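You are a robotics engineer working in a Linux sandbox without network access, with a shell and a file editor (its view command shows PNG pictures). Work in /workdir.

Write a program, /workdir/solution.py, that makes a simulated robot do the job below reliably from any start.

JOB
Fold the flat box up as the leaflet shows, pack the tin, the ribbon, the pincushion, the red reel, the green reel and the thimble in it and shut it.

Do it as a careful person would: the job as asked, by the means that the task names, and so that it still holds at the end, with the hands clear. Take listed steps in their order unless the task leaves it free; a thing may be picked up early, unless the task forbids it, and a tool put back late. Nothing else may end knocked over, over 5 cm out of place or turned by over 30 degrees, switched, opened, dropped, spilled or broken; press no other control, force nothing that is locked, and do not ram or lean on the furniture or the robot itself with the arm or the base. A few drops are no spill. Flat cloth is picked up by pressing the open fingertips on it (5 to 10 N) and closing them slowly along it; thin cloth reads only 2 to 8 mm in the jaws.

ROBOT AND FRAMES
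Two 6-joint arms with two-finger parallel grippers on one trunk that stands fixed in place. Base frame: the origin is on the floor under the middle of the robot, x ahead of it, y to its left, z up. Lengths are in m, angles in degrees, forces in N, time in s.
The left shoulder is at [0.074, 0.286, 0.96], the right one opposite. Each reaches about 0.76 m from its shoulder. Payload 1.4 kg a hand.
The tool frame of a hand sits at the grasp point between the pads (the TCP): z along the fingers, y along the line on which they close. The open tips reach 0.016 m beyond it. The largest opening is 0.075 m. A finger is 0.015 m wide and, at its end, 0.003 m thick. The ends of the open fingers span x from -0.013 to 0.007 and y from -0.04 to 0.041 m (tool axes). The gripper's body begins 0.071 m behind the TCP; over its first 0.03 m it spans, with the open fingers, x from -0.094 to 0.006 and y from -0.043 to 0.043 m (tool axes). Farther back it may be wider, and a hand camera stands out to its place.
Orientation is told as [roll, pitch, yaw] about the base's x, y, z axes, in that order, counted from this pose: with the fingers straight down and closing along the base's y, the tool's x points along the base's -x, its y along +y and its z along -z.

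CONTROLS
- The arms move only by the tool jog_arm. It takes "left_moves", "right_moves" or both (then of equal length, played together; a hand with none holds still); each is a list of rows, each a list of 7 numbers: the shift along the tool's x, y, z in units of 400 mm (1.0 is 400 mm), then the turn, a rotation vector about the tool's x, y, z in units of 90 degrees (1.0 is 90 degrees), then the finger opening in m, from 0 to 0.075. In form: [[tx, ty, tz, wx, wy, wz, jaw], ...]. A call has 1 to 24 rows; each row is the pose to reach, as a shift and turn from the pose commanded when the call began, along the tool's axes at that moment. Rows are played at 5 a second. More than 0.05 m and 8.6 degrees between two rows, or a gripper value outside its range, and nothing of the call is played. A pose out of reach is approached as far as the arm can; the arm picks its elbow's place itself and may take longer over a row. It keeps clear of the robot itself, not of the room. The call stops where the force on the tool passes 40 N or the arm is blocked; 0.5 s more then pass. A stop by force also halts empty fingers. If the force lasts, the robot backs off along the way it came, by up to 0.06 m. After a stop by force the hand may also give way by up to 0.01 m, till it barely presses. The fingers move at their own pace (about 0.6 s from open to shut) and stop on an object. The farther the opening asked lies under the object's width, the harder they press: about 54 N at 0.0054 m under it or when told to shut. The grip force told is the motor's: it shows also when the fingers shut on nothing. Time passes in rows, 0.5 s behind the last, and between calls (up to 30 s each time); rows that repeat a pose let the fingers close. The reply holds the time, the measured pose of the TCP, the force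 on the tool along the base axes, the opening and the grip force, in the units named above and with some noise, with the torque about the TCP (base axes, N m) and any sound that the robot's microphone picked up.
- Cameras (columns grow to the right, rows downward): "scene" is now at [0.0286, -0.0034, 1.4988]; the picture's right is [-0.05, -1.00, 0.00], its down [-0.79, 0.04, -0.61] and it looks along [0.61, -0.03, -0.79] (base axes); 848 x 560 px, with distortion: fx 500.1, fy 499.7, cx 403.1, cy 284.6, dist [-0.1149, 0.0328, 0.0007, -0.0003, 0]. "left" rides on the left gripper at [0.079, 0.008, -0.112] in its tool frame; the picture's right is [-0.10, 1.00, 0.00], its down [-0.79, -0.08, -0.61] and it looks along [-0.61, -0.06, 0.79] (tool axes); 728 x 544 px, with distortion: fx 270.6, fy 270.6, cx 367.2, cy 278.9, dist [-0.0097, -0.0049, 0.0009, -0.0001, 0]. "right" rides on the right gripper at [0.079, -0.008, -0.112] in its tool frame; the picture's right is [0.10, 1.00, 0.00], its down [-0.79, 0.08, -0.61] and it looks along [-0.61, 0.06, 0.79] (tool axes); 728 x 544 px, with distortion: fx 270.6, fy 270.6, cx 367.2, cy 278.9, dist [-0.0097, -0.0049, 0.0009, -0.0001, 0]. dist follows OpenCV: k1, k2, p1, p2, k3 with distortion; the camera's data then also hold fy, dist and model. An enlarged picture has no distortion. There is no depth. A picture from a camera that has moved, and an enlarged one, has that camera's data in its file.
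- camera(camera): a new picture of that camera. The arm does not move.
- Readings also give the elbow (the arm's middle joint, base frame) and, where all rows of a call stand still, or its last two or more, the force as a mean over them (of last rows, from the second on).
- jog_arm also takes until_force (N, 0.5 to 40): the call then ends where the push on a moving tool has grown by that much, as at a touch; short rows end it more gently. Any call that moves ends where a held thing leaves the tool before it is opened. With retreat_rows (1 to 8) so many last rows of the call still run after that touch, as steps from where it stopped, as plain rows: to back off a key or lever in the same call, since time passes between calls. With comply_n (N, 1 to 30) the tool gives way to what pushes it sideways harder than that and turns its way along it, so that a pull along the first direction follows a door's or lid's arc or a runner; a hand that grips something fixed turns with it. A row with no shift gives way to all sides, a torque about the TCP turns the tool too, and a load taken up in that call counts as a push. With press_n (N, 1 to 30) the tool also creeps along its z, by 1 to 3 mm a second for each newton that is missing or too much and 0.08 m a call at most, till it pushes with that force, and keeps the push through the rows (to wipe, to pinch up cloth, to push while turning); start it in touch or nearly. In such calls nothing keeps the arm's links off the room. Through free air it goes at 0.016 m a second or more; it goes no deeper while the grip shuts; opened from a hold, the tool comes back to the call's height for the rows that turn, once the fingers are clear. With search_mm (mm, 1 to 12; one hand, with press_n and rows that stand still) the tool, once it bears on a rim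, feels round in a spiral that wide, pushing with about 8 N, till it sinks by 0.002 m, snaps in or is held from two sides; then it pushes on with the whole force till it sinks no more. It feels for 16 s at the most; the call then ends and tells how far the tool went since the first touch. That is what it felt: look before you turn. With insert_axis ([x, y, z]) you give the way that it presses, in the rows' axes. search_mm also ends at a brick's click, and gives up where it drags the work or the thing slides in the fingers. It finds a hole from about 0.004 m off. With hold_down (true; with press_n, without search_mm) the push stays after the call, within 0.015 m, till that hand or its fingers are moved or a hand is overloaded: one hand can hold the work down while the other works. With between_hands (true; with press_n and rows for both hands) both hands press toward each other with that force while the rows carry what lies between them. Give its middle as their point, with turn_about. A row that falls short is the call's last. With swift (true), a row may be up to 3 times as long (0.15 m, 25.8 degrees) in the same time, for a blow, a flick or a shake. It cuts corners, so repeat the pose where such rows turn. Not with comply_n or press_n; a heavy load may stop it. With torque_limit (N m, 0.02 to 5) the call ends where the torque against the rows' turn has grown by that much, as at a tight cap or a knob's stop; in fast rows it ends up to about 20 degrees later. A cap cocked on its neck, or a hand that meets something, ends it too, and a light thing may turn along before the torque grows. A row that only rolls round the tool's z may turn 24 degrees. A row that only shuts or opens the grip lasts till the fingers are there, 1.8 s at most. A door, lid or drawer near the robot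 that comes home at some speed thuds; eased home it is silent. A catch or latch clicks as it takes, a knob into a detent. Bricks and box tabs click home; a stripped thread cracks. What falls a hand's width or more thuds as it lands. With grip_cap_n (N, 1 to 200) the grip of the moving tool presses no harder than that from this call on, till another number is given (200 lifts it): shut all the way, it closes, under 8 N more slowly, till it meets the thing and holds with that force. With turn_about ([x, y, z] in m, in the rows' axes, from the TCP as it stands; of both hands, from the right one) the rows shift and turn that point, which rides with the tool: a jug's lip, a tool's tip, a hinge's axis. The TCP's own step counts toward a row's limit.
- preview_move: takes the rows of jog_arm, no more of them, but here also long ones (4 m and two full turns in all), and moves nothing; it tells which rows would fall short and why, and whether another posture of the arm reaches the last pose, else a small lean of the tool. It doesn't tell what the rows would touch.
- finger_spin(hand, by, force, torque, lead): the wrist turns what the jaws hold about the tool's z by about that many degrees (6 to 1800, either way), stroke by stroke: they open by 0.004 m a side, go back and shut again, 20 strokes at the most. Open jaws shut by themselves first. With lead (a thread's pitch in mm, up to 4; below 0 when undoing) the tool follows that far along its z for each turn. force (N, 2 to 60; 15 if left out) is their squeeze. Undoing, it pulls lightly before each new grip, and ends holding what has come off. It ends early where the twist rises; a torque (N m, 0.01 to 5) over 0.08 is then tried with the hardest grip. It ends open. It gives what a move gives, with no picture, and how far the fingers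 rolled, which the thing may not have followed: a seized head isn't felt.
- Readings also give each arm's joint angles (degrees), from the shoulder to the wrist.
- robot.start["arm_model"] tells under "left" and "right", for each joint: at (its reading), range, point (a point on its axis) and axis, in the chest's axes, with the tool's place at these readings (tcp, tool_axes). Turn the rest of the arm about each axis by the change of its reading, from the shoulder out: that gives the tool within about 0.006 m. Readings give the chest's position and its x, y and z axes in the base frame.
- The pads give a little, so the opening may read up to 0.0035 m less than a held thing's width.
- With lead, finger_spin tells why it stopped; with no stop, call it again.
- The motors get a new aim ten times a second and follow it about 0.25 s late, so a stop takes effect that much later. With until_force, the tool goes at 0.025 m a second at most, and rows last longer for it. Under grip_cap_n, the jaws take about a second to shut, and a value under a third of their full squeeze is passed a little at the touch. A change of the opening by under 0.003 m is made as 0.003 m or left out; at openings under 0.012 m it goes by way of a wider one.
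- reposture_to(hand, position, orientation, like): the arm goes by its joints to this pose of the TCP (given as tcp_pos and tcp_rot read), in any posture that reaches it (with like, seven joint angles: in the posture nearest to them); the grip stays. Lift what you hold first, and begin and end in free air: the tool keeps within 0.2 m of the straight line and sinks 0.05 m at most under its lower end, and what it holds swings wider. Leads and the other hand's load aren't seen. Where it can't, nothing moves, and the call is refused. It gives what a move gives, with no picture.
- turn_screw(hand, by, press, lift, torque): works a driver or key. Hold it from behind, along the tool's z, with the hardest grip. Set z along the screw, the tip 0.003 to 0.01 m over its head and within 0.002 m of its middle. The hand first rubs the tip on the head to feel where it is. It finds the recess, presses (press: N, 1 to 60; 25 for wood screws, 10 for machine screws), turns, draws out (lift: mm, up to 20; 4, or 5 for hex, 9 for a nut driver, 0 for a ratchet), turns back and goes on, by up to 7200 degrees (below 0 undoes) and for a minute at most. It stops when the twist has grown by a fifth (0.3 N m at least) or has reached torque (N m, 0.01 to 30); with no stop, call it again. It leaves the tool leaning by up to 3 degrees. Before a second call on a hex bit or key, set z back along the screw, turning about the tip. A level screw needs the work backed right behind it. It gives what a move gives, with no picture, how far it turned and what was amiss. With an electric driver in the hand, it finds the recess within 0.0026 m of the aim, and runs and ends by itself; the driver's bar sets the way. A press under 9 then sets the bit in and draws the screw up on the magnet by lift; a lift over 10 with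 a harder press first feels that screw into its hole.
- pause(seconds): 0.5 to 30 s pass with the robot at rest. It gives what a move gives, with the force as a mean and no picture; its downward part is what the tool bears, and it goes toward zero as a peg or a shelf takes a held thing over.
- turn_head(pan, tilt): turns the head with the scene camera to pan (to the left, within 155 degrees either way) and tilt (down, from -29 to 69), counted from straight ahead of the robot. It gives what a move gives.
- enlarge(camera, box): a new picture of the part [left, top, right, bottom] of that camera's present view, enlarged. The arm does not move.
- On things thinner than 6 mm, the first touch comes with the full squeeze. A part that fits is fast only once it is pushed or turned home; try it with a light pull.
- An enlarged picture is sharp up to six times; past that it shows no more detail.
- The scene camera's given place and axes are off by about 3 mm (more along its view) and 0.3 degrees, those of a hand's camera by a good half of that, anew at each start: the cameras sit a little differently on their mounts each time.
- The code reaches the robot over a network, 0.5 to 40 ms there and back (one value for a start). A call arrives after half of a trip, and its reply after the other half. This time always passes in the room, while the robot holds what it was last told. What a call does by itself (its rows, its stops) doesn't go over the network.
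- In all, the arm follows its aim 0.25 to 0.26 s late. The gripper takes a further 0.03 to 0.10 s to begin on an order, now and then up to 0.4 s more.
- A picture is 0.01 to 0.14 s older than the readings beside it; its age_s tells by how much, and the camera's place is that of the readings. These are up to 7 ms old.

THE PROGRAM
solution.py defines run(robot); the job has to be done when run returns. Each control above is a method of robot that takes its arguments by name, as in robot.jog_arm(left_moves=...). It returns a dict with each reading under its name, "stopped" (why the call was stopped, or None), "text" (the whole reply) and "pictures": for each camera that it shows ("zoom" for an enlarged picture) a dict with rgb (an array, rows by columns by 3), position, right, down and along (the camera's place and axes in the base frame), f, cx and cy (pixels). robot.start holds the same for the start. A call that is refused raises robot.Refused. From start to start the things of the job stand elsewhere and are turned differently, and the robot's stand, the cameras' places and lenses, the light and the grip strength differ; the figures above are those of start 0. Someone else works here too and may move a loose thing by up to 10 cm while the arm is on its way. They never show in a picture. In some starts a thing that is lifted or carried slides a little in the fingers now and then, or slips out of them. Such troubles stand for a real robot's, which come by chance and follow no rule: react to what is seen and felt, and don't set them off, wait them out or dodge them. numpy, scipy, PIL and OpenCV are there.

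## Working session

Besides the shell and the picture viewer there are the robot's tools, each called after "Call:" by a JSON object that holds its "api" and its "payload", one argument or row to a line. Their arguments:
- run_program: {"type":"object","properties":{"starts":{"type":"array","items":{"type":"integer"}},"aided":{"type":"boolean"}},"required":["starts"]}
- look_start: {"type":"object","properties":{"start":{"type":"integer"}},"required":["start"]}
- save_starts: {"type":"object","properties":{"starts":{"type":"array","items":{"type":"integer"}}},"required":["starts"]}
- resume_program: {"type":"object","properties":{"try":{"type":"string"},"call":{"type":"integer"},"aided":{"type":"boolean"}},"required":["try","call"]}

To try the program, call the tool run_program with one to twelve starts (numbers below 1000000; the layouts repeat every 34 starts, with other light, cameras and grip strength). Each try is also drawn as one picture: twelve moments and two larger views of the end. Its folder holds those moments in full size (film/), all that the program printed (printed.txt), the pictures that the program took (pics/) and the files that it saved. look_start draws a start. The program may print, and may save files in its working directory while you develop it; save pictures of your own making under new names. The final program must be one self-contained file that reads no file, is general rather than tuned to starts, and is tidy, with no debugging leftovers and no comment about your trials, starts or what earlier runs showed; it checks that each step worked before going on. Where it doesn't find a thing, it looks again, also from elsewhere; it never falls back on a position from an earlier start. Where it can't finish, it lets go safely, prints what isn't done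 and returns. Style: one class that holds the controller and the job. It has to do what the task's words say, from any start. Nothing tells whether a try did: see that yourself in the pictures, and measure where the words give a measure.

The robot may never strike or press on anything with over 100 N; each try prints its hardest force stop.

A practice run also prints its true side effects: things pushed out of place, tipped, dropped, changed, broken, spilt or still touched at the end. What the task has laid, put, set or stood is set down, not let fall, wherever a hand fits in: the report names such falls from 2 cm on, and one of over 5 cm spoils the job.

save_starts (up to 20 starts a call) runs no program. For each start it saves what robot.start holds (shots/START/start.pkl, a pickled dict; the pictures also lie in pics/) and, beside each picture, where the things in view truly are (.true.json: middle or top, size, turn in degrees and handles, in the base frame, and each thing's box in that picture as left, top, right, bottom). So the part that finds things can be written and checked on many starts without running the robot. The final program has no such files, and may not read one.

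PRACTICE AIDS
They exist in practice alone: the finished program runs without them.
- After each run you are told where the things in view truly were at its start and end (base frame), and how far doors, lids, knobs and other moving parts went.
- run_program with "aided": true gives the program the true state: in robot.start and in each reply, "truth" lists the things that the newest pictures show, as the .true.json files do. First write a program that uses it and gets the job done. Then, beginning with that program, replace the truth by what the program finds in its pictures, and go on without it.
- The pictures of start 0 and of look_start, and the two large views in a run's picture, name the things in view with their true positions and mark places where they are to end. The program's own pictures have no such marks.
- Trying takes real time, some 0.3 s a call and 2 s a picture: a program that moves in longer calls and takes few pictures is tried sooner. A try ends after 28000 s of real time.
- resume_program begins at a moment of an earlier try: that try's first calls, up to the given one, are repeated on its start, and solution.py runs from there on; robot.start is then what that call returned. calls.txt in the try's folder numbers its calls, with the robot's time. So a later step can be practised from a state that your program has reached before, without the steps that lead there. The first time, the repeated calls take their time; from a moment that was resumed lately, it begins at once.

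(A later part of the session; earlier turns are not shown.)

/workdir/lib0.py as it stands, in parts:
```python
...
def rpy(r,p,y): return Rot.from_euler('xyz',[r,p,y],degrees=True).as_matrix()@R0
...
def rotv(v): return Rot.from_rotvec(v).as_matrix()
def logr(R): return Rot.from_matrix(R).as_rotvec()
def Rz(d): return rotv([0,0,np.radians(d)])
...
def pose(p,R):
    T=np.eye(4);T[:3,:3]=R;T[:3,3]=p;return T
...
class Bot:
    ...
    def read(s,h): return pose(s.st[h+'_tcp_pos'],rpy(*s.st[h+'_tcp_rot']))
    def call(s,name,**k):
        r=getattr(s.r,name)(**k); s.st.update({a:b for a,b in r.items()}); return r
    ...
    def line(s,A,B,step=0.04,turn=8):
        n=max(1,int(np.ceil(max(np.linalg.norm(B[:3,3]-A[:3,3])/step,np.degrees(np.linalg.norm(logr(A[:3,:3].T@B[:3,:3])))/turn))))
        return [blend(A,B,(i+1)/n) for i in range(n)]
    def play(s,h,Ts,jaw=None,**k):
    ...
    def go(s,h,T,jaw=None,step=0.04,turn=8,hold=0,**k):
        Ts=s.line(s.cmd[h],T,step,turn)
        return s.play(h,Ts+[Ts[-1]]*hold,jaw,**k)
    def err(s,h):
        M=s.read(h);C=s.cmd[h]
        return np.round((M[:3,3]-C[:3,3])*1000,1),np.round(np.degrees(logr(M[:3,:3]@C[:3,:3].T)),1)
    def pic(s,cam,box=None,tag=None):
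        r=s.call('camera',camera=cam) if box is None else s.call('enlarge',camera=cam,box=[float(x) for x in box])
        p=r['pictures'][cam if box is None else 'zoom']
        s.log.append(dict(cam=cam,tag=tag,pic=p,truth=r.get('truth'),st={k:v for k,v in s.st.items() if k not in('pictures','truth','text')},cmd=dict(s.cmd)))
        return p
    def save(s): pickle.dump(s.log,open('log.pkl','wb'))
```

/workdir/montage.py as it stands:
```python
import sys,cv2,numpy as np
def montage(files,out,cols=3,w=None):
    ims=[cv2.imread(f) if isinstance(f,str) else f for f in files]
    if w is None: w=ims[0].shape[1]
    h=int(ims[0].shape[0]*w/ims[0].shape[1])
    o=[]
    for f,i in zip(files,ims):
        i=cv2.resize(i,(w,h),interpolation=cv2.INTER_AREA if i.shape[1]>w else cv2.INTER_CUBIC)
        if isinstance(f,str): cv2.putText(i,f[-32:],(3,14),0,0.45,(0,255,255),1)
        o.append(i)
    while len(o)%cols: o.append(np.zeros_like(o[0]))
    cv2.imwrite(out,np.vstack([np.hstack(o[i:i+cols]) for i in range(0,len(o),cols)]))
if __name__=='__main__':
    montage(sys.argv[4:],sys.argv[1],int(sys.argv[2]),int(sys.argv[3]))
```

View /workdir/tmp/rect.png

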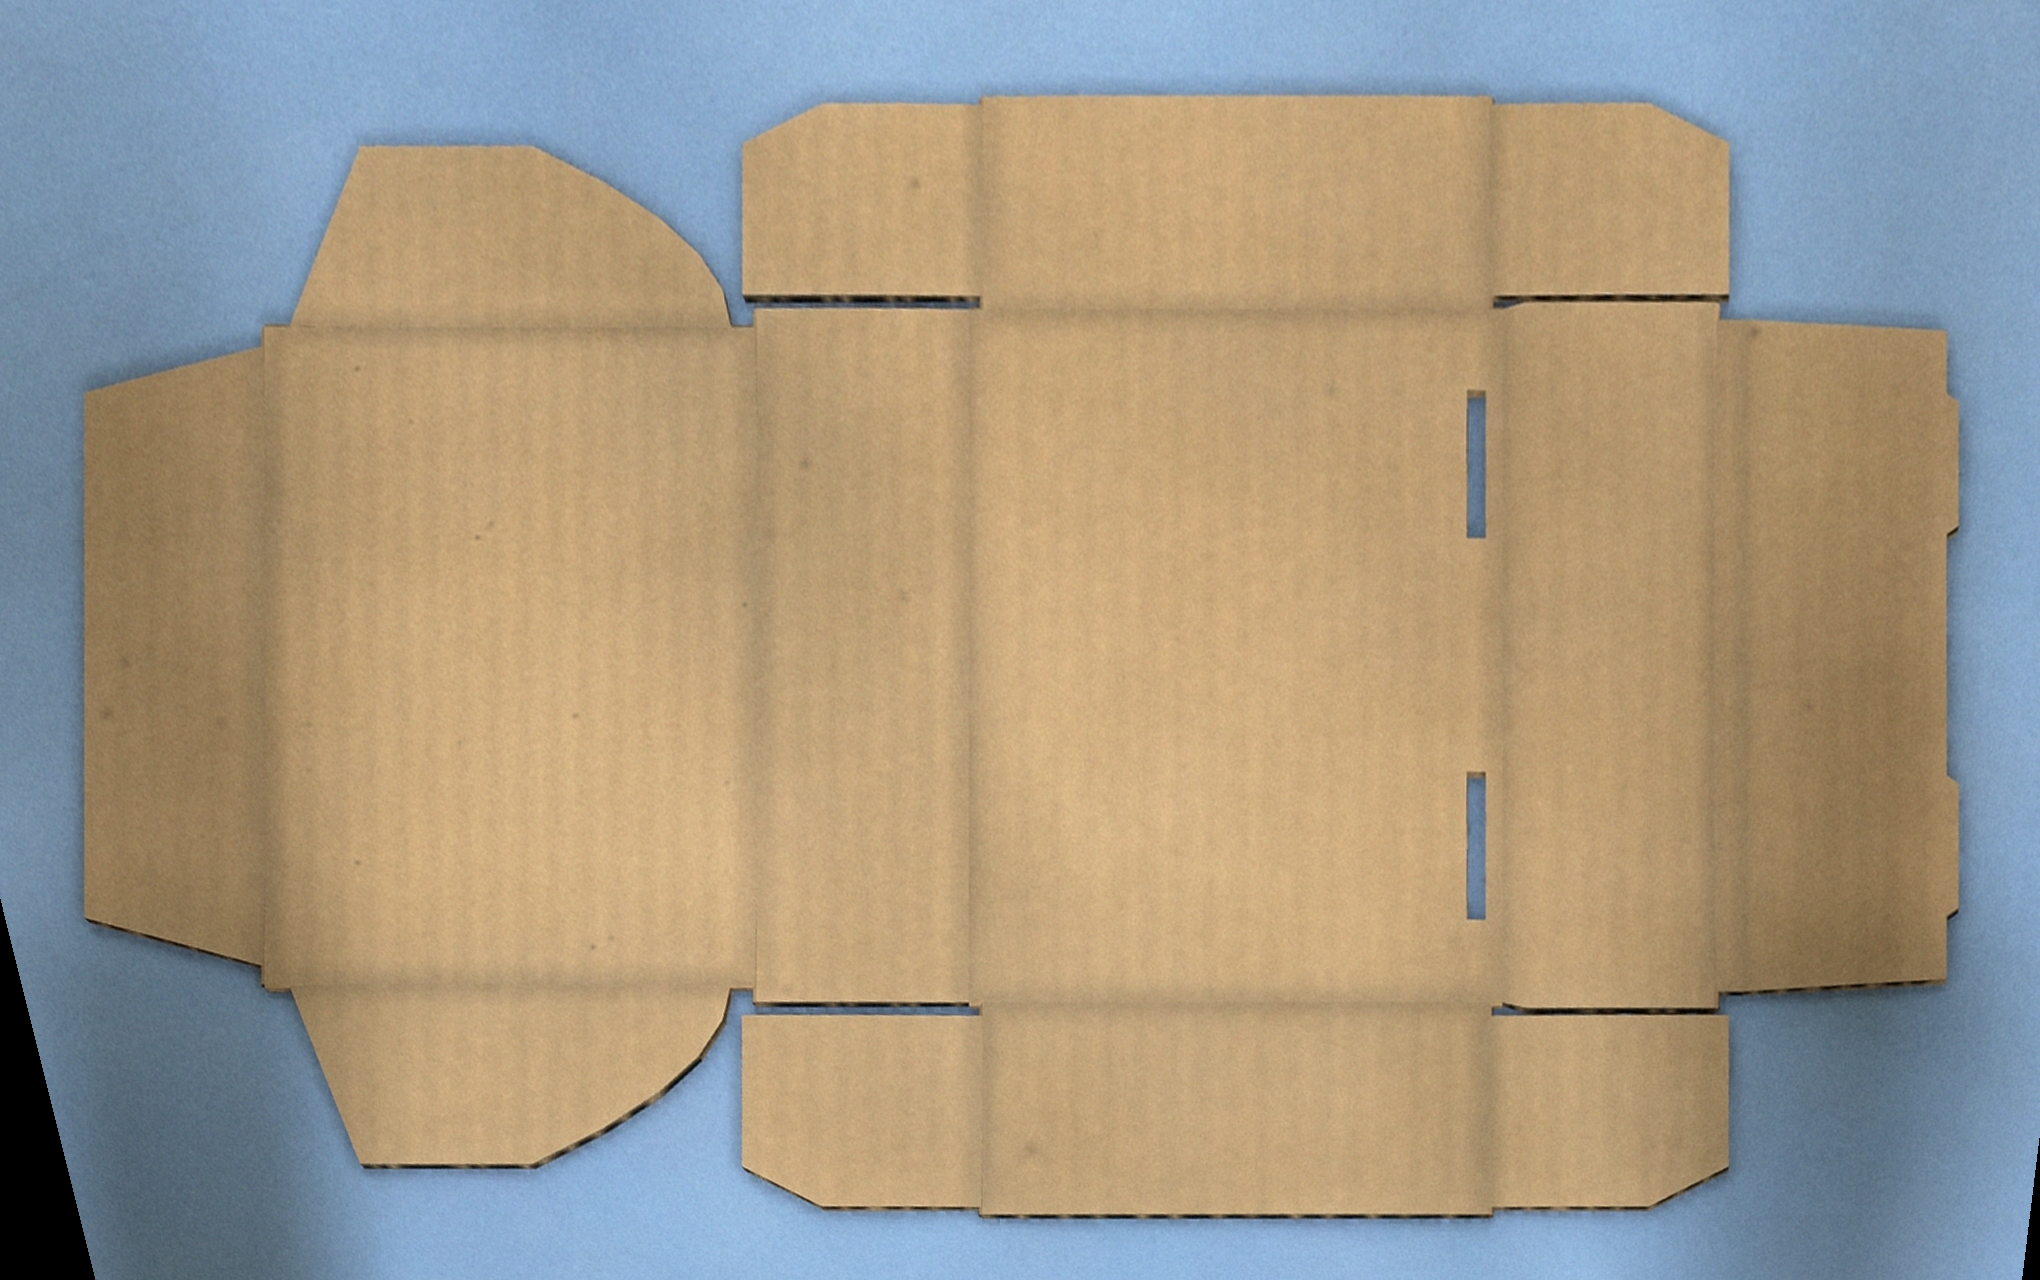

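View /workdir/tmp/m1.png

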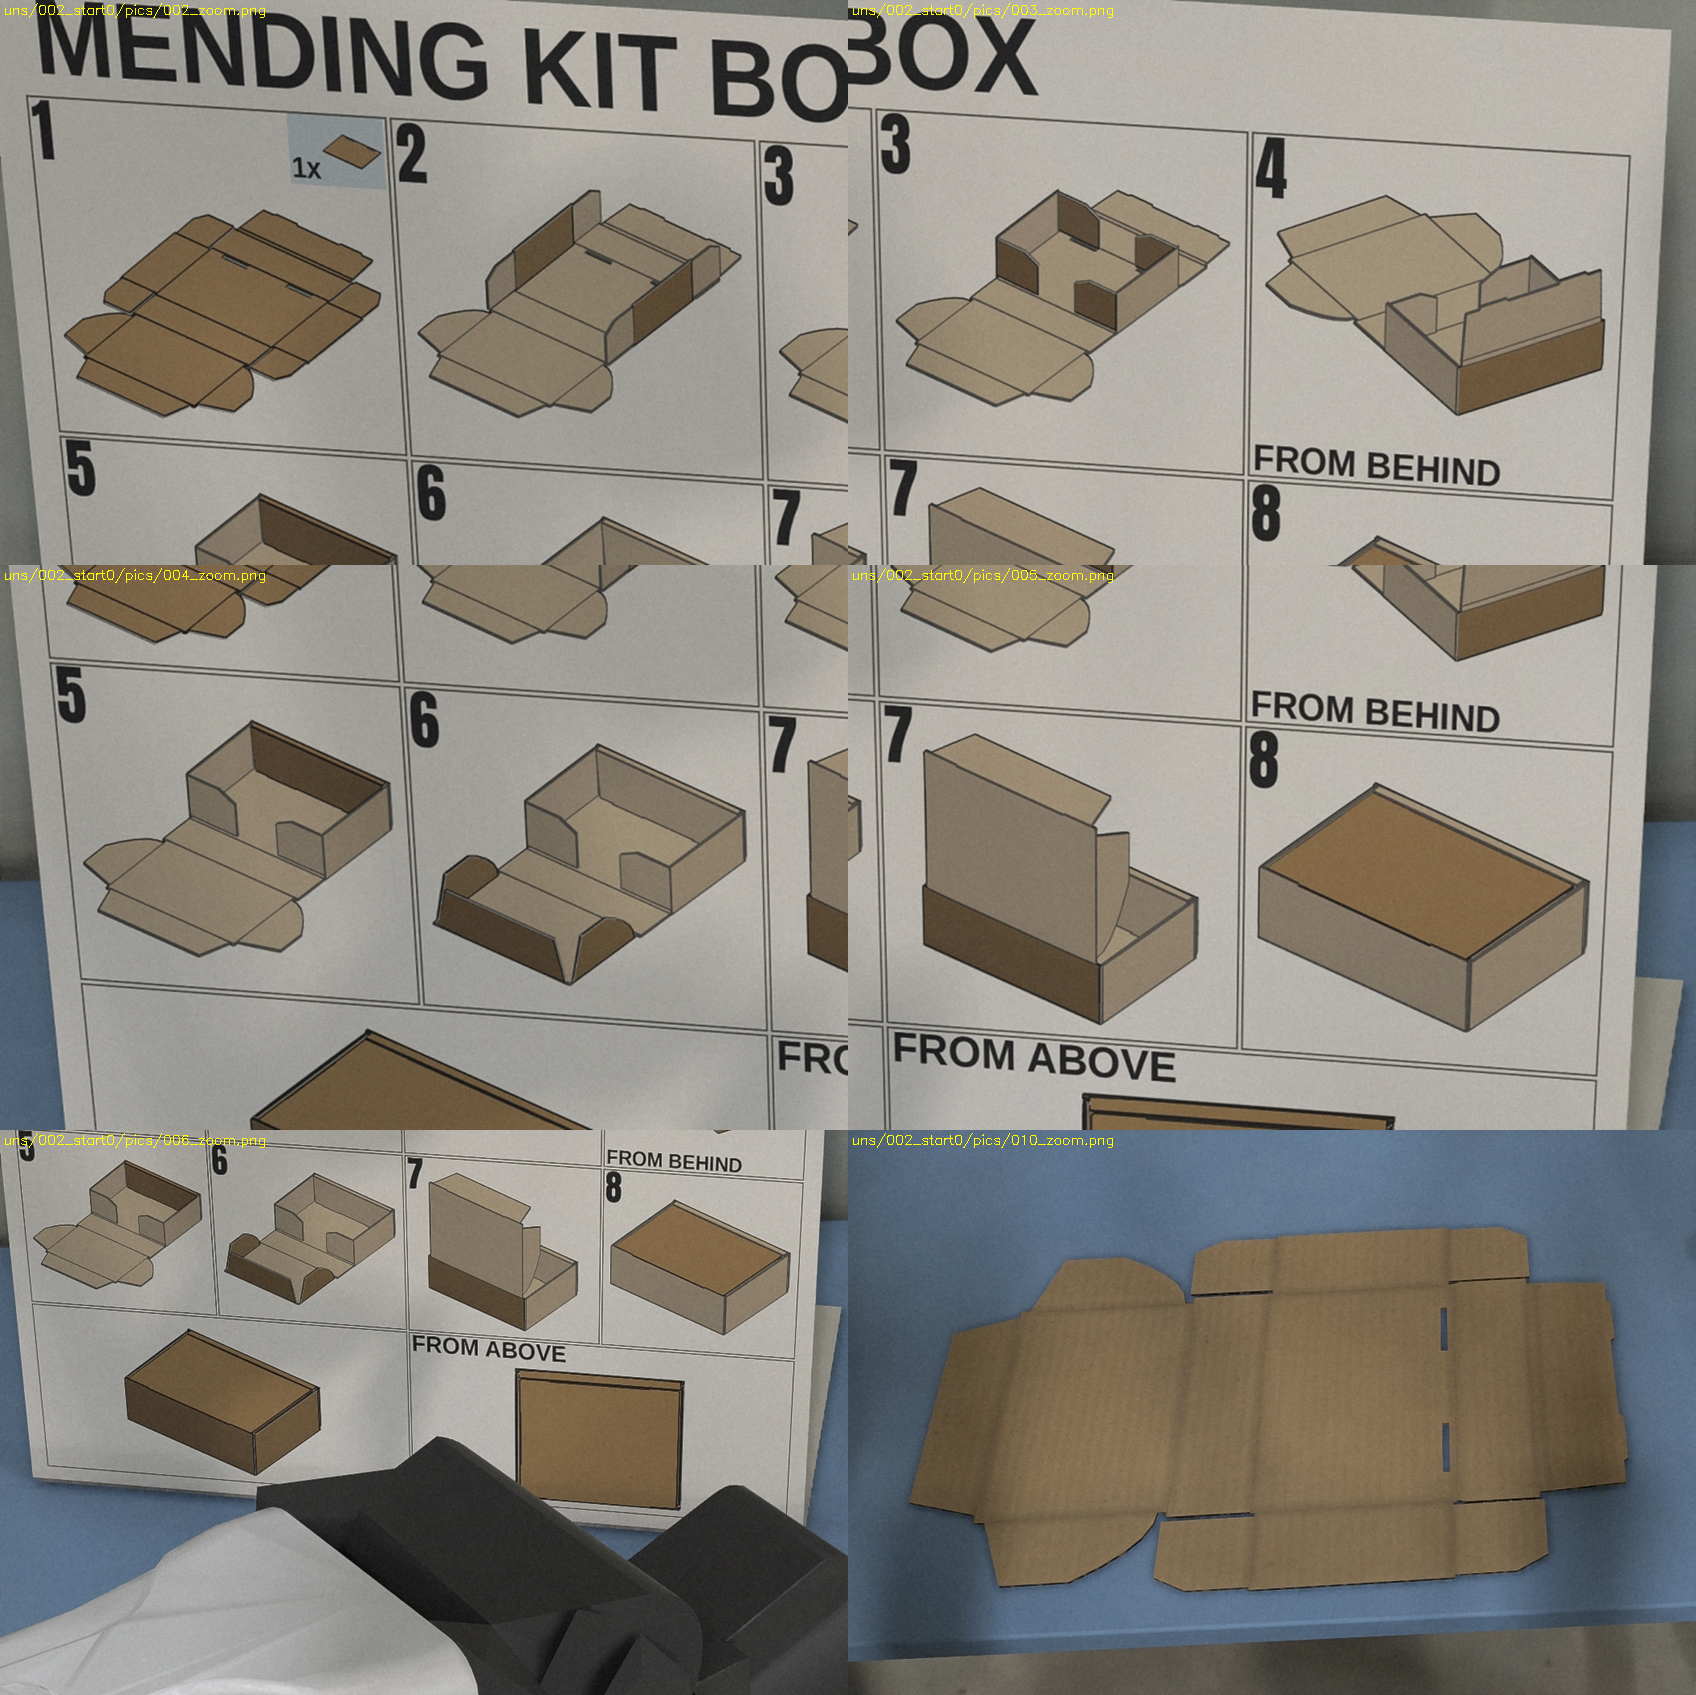

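```bash
cd /workdir; ls runs/005_start0/pics/*.png | xargs -n1 basename | tr '\n' ' '; python3 montage.py tmp/m1.png 2 760 runs/005_start0/pics/006_zoom.png runs/005_start0/pics/008_scene.png runs/005_start0/pics/011_left.png $(ls runs/005_start0/pics/*scene.png | tail -1)
```

```text
000_left.png 000_right.png 000_scene.png 002_zoom.png 003_zoom.png 004_zoom.png 005_zoom.png 006_zoom.png 008_scene.png 011_left.png 014_left.png 016_left.png 018_left.png 021_left.png 023_left.png 025_left.png 027_left.png 030_left.png 031_scene.png 035_right.png 037_right.png 039_right.png 041_right.png 044_right.png 046_right.png 048_right.png 051_right.png 053_right.png 054_scene.png 
```

View /workdir/tmp/m1.png

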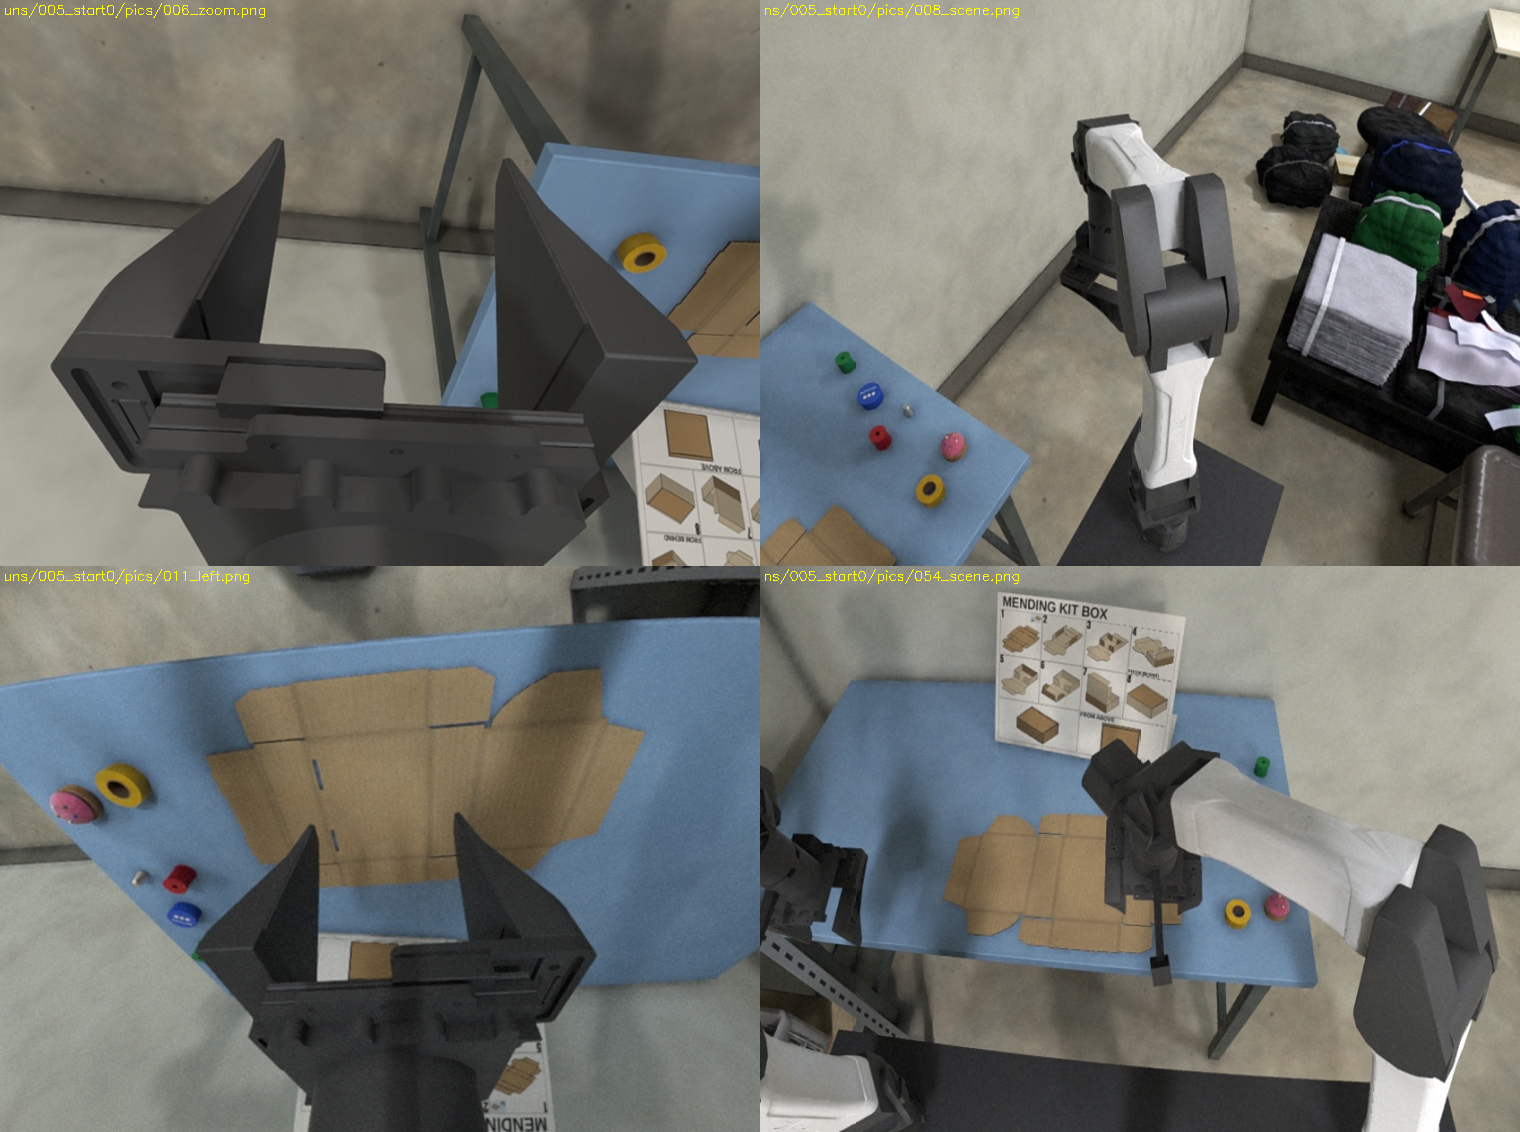

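```bash
cd /workdir; cat > model0.py <<'E'
HALF=dict(
 base=[(0,-66.5),(86.5,-66.5),(86.5,66.5),(0,66.5)],
)
OUT_R=[(0,-177),(28.5,-177),(32.8,-180),(62.8,-180),(66,-177),(81.2,-177),(83.7,-120.8),(88,-120.5),(88,-71.5),(86.5,-66.5),(86.5,-63.5),(90,-63.5),(90,-123),(128,-123),(138.2,-103),(138.2,-64),(140,-64),(140,64),(138.2,64),(138.2,103),(128,123),(90,123),(90,63.5),(86.5,63.5),(87,120.5),(83,120.5),(83,126.3),(92,128.3),(100,133.5),(109,143.5),(118.5,158),(127.6,176),(127.6,218.7),(83.3,237),(83,243.5),(77.3,243.8),(65.5,287.7),(0,287.7)]
OUT=np.array(OUT_R+[(-x,y) for x,y in OUT_R[::-1]])/1000
def project(p,P,T=None):
    if T is None: T=campose(p)
    d=(P-T[:3,3])@T[:3,:3]
    x=d[...,0]/d[...,2];y=d[...,1]/d[...,2]
    if p.get('dist') is not None:
        k1,k2,p1,p2,k3=p['dist'];r=x*x+y*y;g=1+k1*r+k2*r*r+k3*r**3
        x,y=x*g+2*p1*x*y+p2*(r+2*x*x),y*g+p1*(r+2*y*y)+2*p2*x*y
    return np.stack([p['f']*x+p['cx'],p.get('fy',p['f'])*y+p['cy']],-1)
def campose(p):
    return pose(p['position'],Rot.from_matrix(np.array([p['right'],p['down'],p['along']]).T).as_matrix())
def twist(v): return pose(v[:3],rotv(v[3:6]))
class Kin:
    def __init__(s,m,chest):
        k=[0,1,3,4,5,6]
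        s.q0=np.radians(m['at'])[k];s.lim=np.radians(m['range'])[k]
        s.pt=np.array(m['point'])[k]+chest;a=np.array(m['axis'])[k];s.ax=a/np.linalg.norm(a,axis=1)[:,None]
        s.T0=pose(np.array(m['tcp'])+chest,Rot.from_matrix(np.array(m['tool_axes']).T).as_matrix())
    def fk(s,q,full=False):
        T=np.eye(4);P=[];A=[]
        for p,a,d in zip(s.pt,s.ax,q-s.q0):
            P.append(T[:3,:3]@p+T[:3,3]);A.append(T[:3,:3]@a)
            R=cv2.Rodrigues(a*d)[0];T=T@pose(p-R@p,R)
        T=T@s.T0
        return (T,np.array(P),np.array(A)) if full else T
    def jac(s,q):
        T,P,A=s.fk(q,True)
        return T,np.vstack([np.cross(A,T[:3,3]-P).T,A.T])
    def ik(s,G,q,n=30):
        q=np.array(q,float)
        for i in range(n):
            T,J=s.jac(q);e=np.r_[G[:3,3]-T[:3,3],cv2.Rodrigues(G[:3,:3]@T[:3,:3].T)[0].ravel()]
            if np.abs(e).max()<2e-5:break
            W=np.array([1,1,1,.2,.2,.2]);Jw=J*W[:,None]
            d=np.linalg.solve(Jw.T@Jw+1e-5*np.eye(6),Jw.T@(e*W))
            q=q+d*min(1,0.5/np.abs(d).max())
        return q,np.abs(e).max()
def joints(st,h): return np.radians(st[h+'_joint angles'])[[0,1,3,4,5,6]]
E
cat > cal0.py <<'E'
exec(open('lib0.py').read());exec(open('model0.py').read())
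from scipy.ndimage import map_coordinates as mc
def samples(step=0.003):
    P=[];N=[]
    for a,b in zip(OUT,np.roll(OUT,-1,0)):
        l=np.linalg.norm(b-a)
        if l<0.008: continue
        t=(b-a)/l;n=np.array([t[1],-t[0]])
        for s in np.arange(0.002,l-0.002,step):
            p=a+s*t
            if 85<abs(p[0])*1000<91 and abs(p[1])<0.125: continue
            P.append(p);N.append(n)
    return np.array(P),np.array(N)
def fit(p,B,T,dbg=None):
    rgb=p['rgb'].astype(np.float32);g=cv2.GaussianBlur(rgb,(0,0),0.8)
    s=g.sum(2)+15;c=(g[...,0]-g[...,2])/s
    lin=g[...,2]-g[...,0]
    P,N=samples();N3=np.c_[N,0*N[:,0]]@B[:3,:3].T
    for rng in (40,25,12,6,3,3):
        P3=np.c_[P,0*N[:,0]]@B[:3,:3].T+B[:3,3]
        front=((T[:3,3]-P3)*N3).sum(1)>0
        P3[:,2]+=np.where(front,-0.0015,0.0015)
        uv=project(p,P3,T);tg=project(p,P3+1e-3*np.cross([0,0,1],N3),T)-uv
        n=np.c_[tg[:,1],-tg[:,0]];n/=np.linalg.norm(n,axis=1)[:,None]
        n*=np.sign((n*(project(p,P3+1e-3*N3,T)-uv)).sum(1))[:,None]
        o=np.arange(-rng-3,rng+3.01,0.5);S=uv[:,None]+o[None,:,None]*n[:,None]
        v=mc(c,[S[...,1],S[...,0]],order=1,cval=0);b=mc(g[...,2],[S[...,1],S[...,0]],order=1)
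        sc=np.minimum(v[:,:-12],0.08)+np.minimum(-v[:,12:],0.08);ok=(v[:,:-12]>0.04)&(v[:,12:]<-0.04)
        d=(v[:,5:-7]-v[:,7:-5])*ok;k=d.argmax(1);good=d.max(1)>0.02
        off=o[6:-6][k]
        J=np.stack([((project(p,P3,T@twist(np.eye(6)[i]*1e-5))-uv)*n).sum(1)/1e-5 for i in range(6)],1)[good];off=off[good]
        x=np.zeros(6)
        for it in range(10):
            r=off-J@x;w=1/(1+(r/(rng/5))**2);x=np.linalg.solve((J.T*w)@J,(J.T*w)@off)
        T=T@twist(x)
    if dbg:
        im=p['rgb'][...,::-1].copy()
        for u,gd in zip(project(p,P3,T),good): cv2.circle(im,tuple(np.round(u*16).astype(int)),12,(0,255,0) if gd else (0,0,255),-1,cv2.LINE_AA,4)
        cv2.imwrite(dbg,im)
    return T,good.sum(),np.median(np.abs(r))
if __name__=='__main__':
    L=pickle.load(open('runs/005_start0/log.pkl','rb'));st=pickle.load(open('shots/0/start.pkl','rb'))
    B=pose([0.498,0.106,0.7415],Rz(1.1))
    K={h:Kin(st['arm_model'][h],np.array([0,0,0.96])) for h in('left','right')}
    np.set_printoptions(precision=1)
    for i,l in enumerate(L):
        if l['tag']!='cal':continue
        h=l['cam'];p=l['pic'];C=campose(p);M=pose(l['st'][h+'_tcp_pos'],rpy(*l['st'][h+'_tcp_rot']));q=joints(l['st'],h)
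        F=K[h].fk(q);X=np.linalg.inv(F)@C
        T,n,r=fit(p,B,C,f'tmp/f{i}.png');Tt=T@np.linalg.inv(X)
        q2,e=K[h].ik(Tt,q)
        print(h[0],n,round(r,2),'fk',(F-M)[:3,3]*1000,'tcp err',(Tt-F)[:3,3]*1000,np.degrees(logr(Tt[:3,:3]@F[:3,:3].T)),'dq',np.degrees(q2-q))
E
python3 cal0.py
```

```text
l 379 0.01 fk [ 0.  -0.  -0.3] tcp err [-4.1  0.5  3.9] [ 0.2 -2.5  2.9] dq [ 0.4 -3.5  4.3 -2.9  1.4  3.2]
l 359 0.03 fk [-0.2 -0.   0.2] tcp err [-2.  -3.5  1.4] [ 1.2 -2.5  3.1] dq [ 0.8 -3.   4.2 -3.2  1.5  4.1]
l 350 0.01 fk [ 0.1  0.3 -0. ] tcp err [-8.1  0.5  3.4] [-0.1 -1.4  3.8] dq [ 0.5 -2.7  3.3 -1.6  1.1  4.2]
l 272 0.01 fk [ 0.   0.  -0.2] tcp err [-5.7  2.7  5.4] [-0.6 -1.3  4.5] dq [ 0.1 -2.   1.9 -1.   0.9  4.6]
l 261 0.03 fk [0.3 0.  0.2] tcp err [-3.7  1.6  2.6] [ 1.4 -1.5  2.2] dq [ 0.3 -3.4  4.8 -3.5  1.7  2.8]
l 425 0.02 fk [ 0.  -0.1 -0.3] tcp err [-8.4 -1.5  2.8] [-1.3 -1.   2.2] dq [ 0.9 -2.4  2.6 -1.1  0.8  3.1]
l 396 0.01 fk [-0.1 -0.2  0.3] tcp err [-3.6 -4.6  4.1] [ 0.2 -2.8  2.3] dq [ 1.6 -2.7  2.9 -2.2  2.2  3.6]
l 351 0.04 fk [ 0.1 -0.2 -0. ] tcp err [-5.2 -1.4  3.7] [-0.2 -1.8  4.6] dq [ 0.8 -2.5  2.6 -1.3  1.6  5.3]
l 414 0.01 fk [ 0.1 -0.2 -0.1] tcp err [-5.9 -5.5  0.7] [-0.6 -2.6  3.1] dq [ 1.5 -3.   4.1 -3.2  1.7  4.4]
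r 356 0.01 fk [-0.1 -0.5 -0.3] tcp err [ 3.1 -3.9 -2.5] [-0.3 -0.1  3.2] dq [-0.3  0.7 -0.7  0.2  0.2 -3.5]
r 348 0.01 fk [0.2 0.3 0.4] tcp err [-0.5 -6.7 -1.5] [-1.1  0.7  3. ] dq [-0.3  0.8 -0.9  1.5  0.3 -3.3]
r 351 0.01 fk [ 0.1 -0.2  0. ] tcp err [-1.3 -9.2 -4.2] [-2.2  2.   2. ] dq [-0.6  0.8 -0.3  1.8 -0.5 -2.6]
r 331 0.01 fk [ 0.1  0.1 -0.1] tcp err [ 1.6 -5.9 -2.8] [-1.9  1.   1.9] dq [-0.5  0.5 -0.2  1.2 -0.1 -2.5]
r 344 0.04 fk [-0.2 -0.   0.3] tcp err [ 0.8 -5.  -1.1] [-1.2 -0.   3.8] dq [-0.   1.2 -1.8  2.4  0.6 -4.2]
r 430 0.02 fk [-0.   0.3  0.2] tcp err [-1.5 -7.4 -6.5] [-3.2  1.3  3.9] dq [-0.5  0.3  0.6  0.  -1.1 -5. ]
r 337 0.01 fk [-0.1 -0.  -0. ] tcp err [-2.1 -5.9 -4.1] [-2.8  0.1  3.9] dq [ 0.1  0.4  0.2  0.3  0.9 -4.3]
r 403 0.01 fk [-0.2  0.   0.1] tcp err [-0.2 -8.6 -3.1] [-1.9  0.9  1.9] dq [-0.6  0.4  0.   1.   0.  -2.7]
r 418 0.01 fk [-0.3 -0.4 -0.4] tcp err [-1.3 -4.  -4.2] [-1.7  0.4  3.2] dq [ 0.   0.3  0.5 -0.1  0.1 -3.3]
```

```bash
cd /workdir; cat > exp.py <<'E'
def run(robot):
    b=Bot(robot);rng=np.random.default_rng(1)
    K={h:Kin(robot.start['arm_model'][h],np.array([0,0,0.96])) for h in('left','right')}
    b.go('left',pose([0.27,0.45,0.95],rpy(0,0,0)))
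    b.go('right',pose([0.27,-0.45,0.95],rpy(0,0,0)))
    for h,sg in(('left',1),('right',-1)):
        T=pose([0.33,0.05,0.9],rpy(0,-10,-30*sg))
        b.go(h,T)
        r=b.call('reposture_to',hand=h,position=T[:3,3].tolist(),orientation=[0,-10,-30*sg]);print(r['text'][-200:],b.err(h))
        q=joints(b.st,h);n=0
        while n<45:
            if n%3==0: G=pose(np.array([0.33,0.08,0.86])+rng.uniform(-1,1,3)*[.05,.07,.03],Rz(-40*sg+rng.uniform(-25,25))@rpy(0,rng.uniform(-35,0),rng.uniform(-60,60)))
            else: G=b.cmd[h]@twist(rng.normal(size=6)*np.array([1,1,1,5,5,5])*rng.choice([0.002,0.005,0.01]))
            q2,e=K[h].ik(G,q)
            if e>1e-3 or (q2<K[h].lim[:,0]+.15).any() or (q2>K[h].lim[:,1]-.15).any() or G[2,3]<0.82: continue
            Ts=b.line(b.cmd[h],G,rng.choice([0.01,0.04]),6);path=[q]
            for T in Ts: path.append(K[h].ik(T,path[-1])[0])
            if len(Ts)>17: continue
            b.play(h,Ts)
            q=path[-1];n+=1;qa=joints(b.st,h)
            b.call('pause',seconds=0.5)
            b.pic(h,None,'cal');b.log[-1]['path']=np.array(path);b.log[-1]['qa']=qa
        b.go(h,pose([0.27,0.45*sg,0.95],rpy(0,0,0)))
    b.save()
E
cat lib0.py model0.py exp.py > solution.py
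```

```text
(no output)
```

Call:
{"api": "run_program", "payload": {
  "starts": [19],
  "aided": true
}}

```text
start 19: the program ran to its end; ended at 229 s after 278 calls; force stops 0; side effects: none; picture: runs/006_start19/film.png
truly, at the start (base frame, m): flat box middle [0.356, 0.097, 0.741], turned -3.0 degrees; tin middle [0.455, -0.147, 0.75], turned -59.0 degrees; flat box inside top [0.356, 0.099, 0.743], turned -3.0 degrees; ribbon middle [0.536, -0.123, 0.75], turned -149.0 degrees; pincushion middle [0.611, -0.041, 0.754], turned -13.0 degrees; red reel middle [0.578, -0.215, 0.755], turned -128.0 degrees; green reel middle [0.695, -0.074, 0.755], turned -25.0 degrees; thimble middle [0.322, -0.168, 0.751], turned -140.0 degrees; flat box left side middle [0.243, 0.103, 0.741], turned to -0.0 degrees (shut 90.0, open 0.0); flat box back wall middle [0.361, 0.19, 0.741], turned to -0.0 degrees (shut 90.0, open 0.0); flat box left back ear middle [0.249, 0.196, 0.741], turned to 0.0 degrees (shut 90.0, open 0.0); flat box front wall middle [0.351, 0.004, 0.741], turned to -0.0 degrees (shut 90.0, open 0.0); flat box left front ear middle [0.238, 0.011, 0.741], turned to -0.0 degrees (shut 90.0, open 0.0); flat box wall top middle [0.349, -0.026, 0.741], turned to -0.0 degrees (shut 90.0, open 0.0); flat box right side middle [0.469, 0.091, 0.741], turned to -0.0 degrees (shut 90.0, open 0.0); flat box inner wall middle [0.347, -0.055, 0.741], turned to -0.0 degrees (shut 90.0, open 0.0)
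truly, at the end (base frame, m): flat box middle [0.356, 0.097, 0.741], turned -3.0 degrees; tin middle [0.455, -0.147, 0.75], turned -59.0 degrees; flat box inside top [0.356, 0.099, 0.743], turned -3.0 degrees; ribbon middle [0.536, -0.123, 0.75], turned -149.0 degrees; pincushion middle [0.611, -0.041, 0.754], turned -13.0 degrees; red reel middle [0.578, -0.215, 0.755], turned -128.0 degrees; green reel middle [0.695, -0.074, 0.755], turned -25.0 degrees; thimble middle [0.322, -0.168, 0.751], turned -140.0 degrees; flat box lid flap middle [0.371, 0.361, 0.741], turned to 0.0 degrees (shut 90.0, open 0.0); flat box left lid wing middle [0.265, 0.287, 0.741], turned to 0.0 degrees (shut 90.0, open 0.0); flat box lid middle [0.366, 0.278, 0.741], turned to -0.0 degrees (shut 90.0, open 0.0); flat box left back ear middle [0.249, 0.196, 0.741], turned to 0.0 degrees (shut 90.0, open 0.0); flat box right lid wing middle [0.468, 0.275, 0.741], turned to 0.0 degrees (shut 90.0, open 0.0); flat box back wall middle [0.361, 0.19, 0.741], turned to -0.0 degrees (shut 90.0, open 0.0); flat box right back ear middle [0.474, 0.183, 0.741], turned to 0.0 degrees (shut 90.0, open 0.0); flat box left side middle [0.243, 0.103, 0.741], turned to -0.0 degrees (shut 90.0, open 0.0)
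truly, parts that move: flat box left side turns from 90 (shut) to 0 (open) degrees: -0 at the start, -0 to -0 on the way, -0 at the end; flat box back wall turns from 90 (shut) to 0 (open) degrees: -0 at the start, -0 to -0 on the way, -0 at the end; flat box left back ear turns from 90 (shut) to 0 (open) degrees: 0 at the start, 0 to 0 on the way, 0 at the end; flat box front wall turns from 90 (shut) to 0 (open) degrees: -0 at the start, -0 to -0 on the way, -0 at the end; flat box left front ear turns from 90 (shut) to 0 (open) degrees: -0 at the start, -0 to -0 on the way, -0 at the end; flat box wall top turns from 90 (shut) to 0 (open) degrees: -0 at the start, -0 to -0 on the way, -0 at the end; flat box right side turns from 90 (shut) to 0 (open) degrees: -0 at the start, -0 to -0 on the way, -0 at the end; flat box inner wall turns from 90 (shut) to 0 (open) degrees: -0 at the start, -0 to -0 on the way, -0 at the end
0.0, 106.5, 69.5, 90.6, -30.0]
right_elbow: [0.097, -0.3219, 1.223]
chest position: [-0.0001, 0.0, 0.9601]
chest axes: [[1.0, 0.0, 0.0], [0.0, 1.0, 0.0], [0.0, 0.0, 1.0]]
head pan, tilt: [-11.1, 61.2] (array([-4.5,  2. ,  1.1]), array([-0. ,  0.7, -0.9]))
0.0, 68.1, 62.4, 92.8, 20.8]
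right_elbow: [0.1771, -0.1531, 1.1641]
chest position: [-0.0001, 0.0, 0.9601]
chest axes: [[1.0, 0.0, 0.0], [0.0, 1.0, 0.0], [0.0, 0.0, 1.0]]
head pan, tilt: [-11.1, 61.2] (array([-1.1, -0.5,  2.6]), array([1.1, 0.1, 0.5]))
```

```bash
cd /workdir; cat > cal1.py <<'E'
from cal0 import *
L=pickle.load(open('runs/006_start19/log.pkl','rb'));st=pickle.load(open('shots/19/start.pkl','rb'))
B=pose([0.356,0.097,0.7415],Rz(-3.2))
K={h:Kin(st['arm_model'][h],np.array([0,0,0.96])) for h in('left','right')}
np.set_printoptions(precision=2)
out=[]
for i,l in enumerate(L):
    h=l['cam'];p=l['pic'];C=campose(p);M=pose(l['st'][h+'_tcp_pos'],rpy(*l['st'][h+'_tcp_rot']));q=joints(l['st'],h)
    q=K[h].ik(M,q)[0]
    X=np.linalg.inv(M)@C
    T,n,r=fit(p,B,C);Tt=T@np.linalg.inv(X)
    q2,e=K[h].ik(Tt,q)
    out.append(dict(h=h,q=q,qt=q2,path=l['path'],qa=l['qa'],n=n,Tt=Tt,F=np.r_[l['st'][h+'_contact_force'],l['st'][h+'_moment']]))
pickle.dump(out,open('tmp/cal1.pkl','wb'))
for h in K:
    D=[o for o in out if o['h']==h]
    lag=np.degrees([o['q']-o['path'][-1] for o in D]);dq=np.degrees([o['qt']-o['q'] for o in D]);mv=np.degrees([o['path'][-1]-o['path'][0] for o in D])
    print(h,'creep',np.degrees([o['q']-o['qa'] for o in D]).std(0),'n',min(o['n'] for o in D))
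    for j in range(6):
        P=mv[:,j]>3;N=mv[:,j]<-3
        print(j,P.sum(),N.sum(),'lag+ %.2f(%.2f) lag- %.2f(%.2f)'%(lag[P,j].mean(),lag[P,j].std(),lag[N,j].mean(),lag[N,j].std()),' dq+ %.2f(%.2f) dq- %.2f(%.2f)'%(dq[P,j].mean(),dq[P,j].std(),dq[N,j].mean(),dq[N,j].std()))
    tau=np.array([K[h].jac(o['q'])[1].T@o['F'] for o in D])
    for j in range(6):
        a=np.polyfit(np.radians(lag[:,j]),tau[:,j],1);print('kp',j,a,np.std(tau[:,j]-np.polyval(a,np.radians(lag[:,j]))).round(3))
E
python3 cal1.py
```

```text
left creep [0.07 0.1  0.08 0.73 0.36 0.69] n 143
0 8 7 lag+ -0.26(0.19) lag- 0.16(0.16)  dq+ -0.41(0.25) dq- -0.14(0.14)
1 7 8 lag+ -1.14(0.29) lag- 1.40(0.23)  dq+ -0.02(0.24) dq- 0.32(0.18)
2 10 9 lag+ -0.94(0.35) lag- 1.10(0.37)  dq+ 0.49(0.35) dq- 0.76(0.51)
3 10 10 lag+ -0.80(0.24) lag- 1.02(0.26)  dq+ -0.78(0.53) dq- -0.65(0.40)
4 6 7 lag+ -0.65(0.26) lag- 0.63(0.09)  dq+ 0.45(0.21) dq- 0.65(0.36)
5 7 10 lag+ -0.96(0.16) lag- 0.96(0.14)  dq+ 3.51(0.14) dq- 3.86(0.33)
kp 0 [33.28 -0.07] 0.258
kp 1 [-14.97   0.24] 0.341
kp 2 [79.24 -0.06] 0.563
kp 3 [-34.59   0.08] 0.849
kp 4 [-3.04  0.02] 0.126
kp 5 [ 5.19 -0.01] 0.095
right creep [0.05 0.15 0.32 0.86 0.33 0.66] n 217
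0 7 6 lag+ -0.25(0.13) lag- 0.22(0.18)  dq+ -2.07(0.24) dq- -1.95(0.46)
1 8 9 lag+ -1.42(0.43) lag- 1.76(0.15)  dq+ 0.57(0.76) dq- 0.95(0.37)
2 18 11 lag+ -0.61(0.36) lag- 1.01(0.70)  dq+ 0.67(0.81) dq- 0.96(1.46)
3 10 16 lag+ -0.65(0.43) lag- 0.70(0.43)  dq+ 2.73(1.14) dq- 2.85(0.93)
4 8 8 lag+ -0.91(0.11) lag- 0.92(0.12)  dq+ -0.06(0.56) dq- -0.10(0.49)
5 9 9 lag+ -0.83(0.11) lag- 0.75(0.05)  dq+ 2.35(0.45) dq- 2.29(0.46)
kp 0 [27.4   0.02] 0.27
kp 1 [-19.39  -0.01] 0.617
kp 2 [93.89 -0.39] 0.876
kp 3 [-55.84  -0.09] 1.049
kp 4 [ 0.24 -0.  ] 0.101
kp 5 [5.8  0.05] 0.146
```

```bash
cd /workdir; cat > cal2.py <<'E'
from cal0 import *
from scipy.optimize import least_squares
out=pickle.load(open('tmp/cal1.pkl','rb'));st=pickle.load(open('shots/19/start.pkl','rb'))
K={h:Kin(st['arm_model'][h],np.array([0,0,0.96])) for h in('left','right')}
np.set_printoptions(precision=2)
for h in K:
    D=[o for o in out if o['h']==h and o['n']>250]
    def grav(q):
        T,P,A=K[h].fk(q,True);ms=[(1,(P[1]+P[2])/2,1.4),(2,(P[2]+P[3])/2,1.0),(3,P[4],0.45),(4,P[5],0.4),(5,T[:3,3]+T[:3,:3]@[-.03,0,-.1],0.7)]
        return np.array([sum(A[j]@np.cross(c-P[j],[0,0,-9.81*m]) for k,c,m in ms if k>=j) for j in range(6)])
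    G=np.array([grav(o['q']) for o in D]);lag=np.array([o['q']-o['path'][-1] for o in D]);lag/=np.abs(lag).max(0)
    def res(x,use):
        r=[]
        for o,g,l in zip(D,G,lag):
            T=K[h].fk(o['q']+x[:6]+use[0]*x[6:12]*g+use[1]*x[12:18]*l+use[2]*x[30:36]*np.tanh(g/0.05))@twist(x[18:24]*use[3]);T=twist(x[24:30]*use[4])@T
            r.append(np.r_[(T-o['Tt'])[:3,3]*1000,np.degrees(logr(T[:3,:3]@o['Tt'][:3,:3].T))*2])
        return np.r_[np.ravel(r),x*30]
    for use in [(0,0,0,0,0),(0,0,0,1,0),(1,0,0,1,0),(1,1,0,1,0),(1,1,1,1,0),(1,1,1,1,1)]:
        s=least_squares(res,np.zeros(36),args=(use,),loss='soft_l1',max_nfev=15);r=s.fun[:-36].reshape(-1,6)
        print(h,len(D),use,r.std(0),np.abs(r).max(0))
    x=s.x;print('off',np.degrees(x[:6]),'grav',np.degrees(x[6:12]),'lag',np.degrees(x[12:18]),'play',np.degrees(x[30:36]),'\ntool',x[18:21]*1000,np.degrees(x[21:24]),'base',x[24:27]*1000,np.degrees(x[27:30]))
E
python3 cal2.py
```

```text
left 12 (0, 0, 0, 0, 0) [0.74 0.77 0.41 0.2  0.13 0.31] [1.68 1.54 0.85 0.38 0.35 0.62]
left 12 (0, 0, 0, 1, 0) [0.37 0.78 0.34 0.26 0.14 0.28] [0.76 1.65 0.75 0.45 0.29 0.5 ]
left 12 (1, 0, 0, 1, 0) [0.37 0.65 0.31 0.19 0.11 0.28] [0.75 1.34 0.73 0.45 0.28 0.72]
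left 12 (1, 1, 0, 1, 0) [0.64 0.93 0.3  0.68 0.28 0.68] [1.01 1.78 0.6  1.27 0.58 4.01]
left 12 (1, 1, 1, 1, 0) [0.16 0.27 0.21 0.3  0.17 0.43] [0.28 0.62 0.41 0.64 0.33 0.96]
left 12 (1, 1, 1, 1, 1) [0.25 0.5  0.27 0.41 0.41 0.68] [0.51 1.04 0.54 0.76 0.78 2.37]
off [-0.77  0.01 -0.01 -0.07  0.18  0.87] grav [-0.    0.01 -0.08 -0.1   0.02  0.  ] lag [ 0.18  0.05  0.01  0.13 -0.05 -0.31] play [-0.    0.01 -0.01 -0.08  0.2   0.01] 
tool [ 1.16 -2.84  0.71] [-0.19 -0.07 -0.87] base [-1.18 -0.86 -4.74] [ 0.04 -0.06  0.78]
right 27 (0, 0, 0, 0, 0) [1.93 1.87 1.37 0.62 1.09 0.46] [4.68 3.55 2.71 1.09 2.55 1.28]
right 27 (0, 0, 0, 1, 0) [1.19 1.47 1.38 0.36 0.55 0.47] [2.54 3.3  2.91 0.97 1.65 1.05]
right 27 (1, 0, 0, 1, 0) [1.02 1.33 1.32 0.62 0.35 0.43] [2.14 3.63 2.78 1.36 0.9  0.81]
right 27 (1, 1, 0, 1, 0) [0.91 0.75 1.37 0.74 0.84 0.4 ] [2.4  1.7  3.14 2.08 2.3  0.96]
right 27 (1, 1, 1, 1, 0) [0.8  0.96 1.27 0.62 0.52 0.38] [1.96 2.13 2.85 1.59 1.54 0.81]
right 27 (1, 1, 1, 1, 1) [1.38 0.79 1.21 0.55 1.05 0.36] [4.75 2.72 3.04 1.01 2.67 0.83]
off [-1.08  0.09  0.1   0.34  0.17  1.16] grav [-0.   -0.    0.5   0.14 -0.02  0.  ] lag [ 0.23  0.13  0.04  0.04 -0.03  0.19] play [-0.    0.09  0.1   0.34 -0.07  0.03] 
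tool [ 4.21 -0.13 -1.77] [-0.06  0.18  1.16] base [5.01 1.3  5.98] [-0.26  0.25 -0.98]
```

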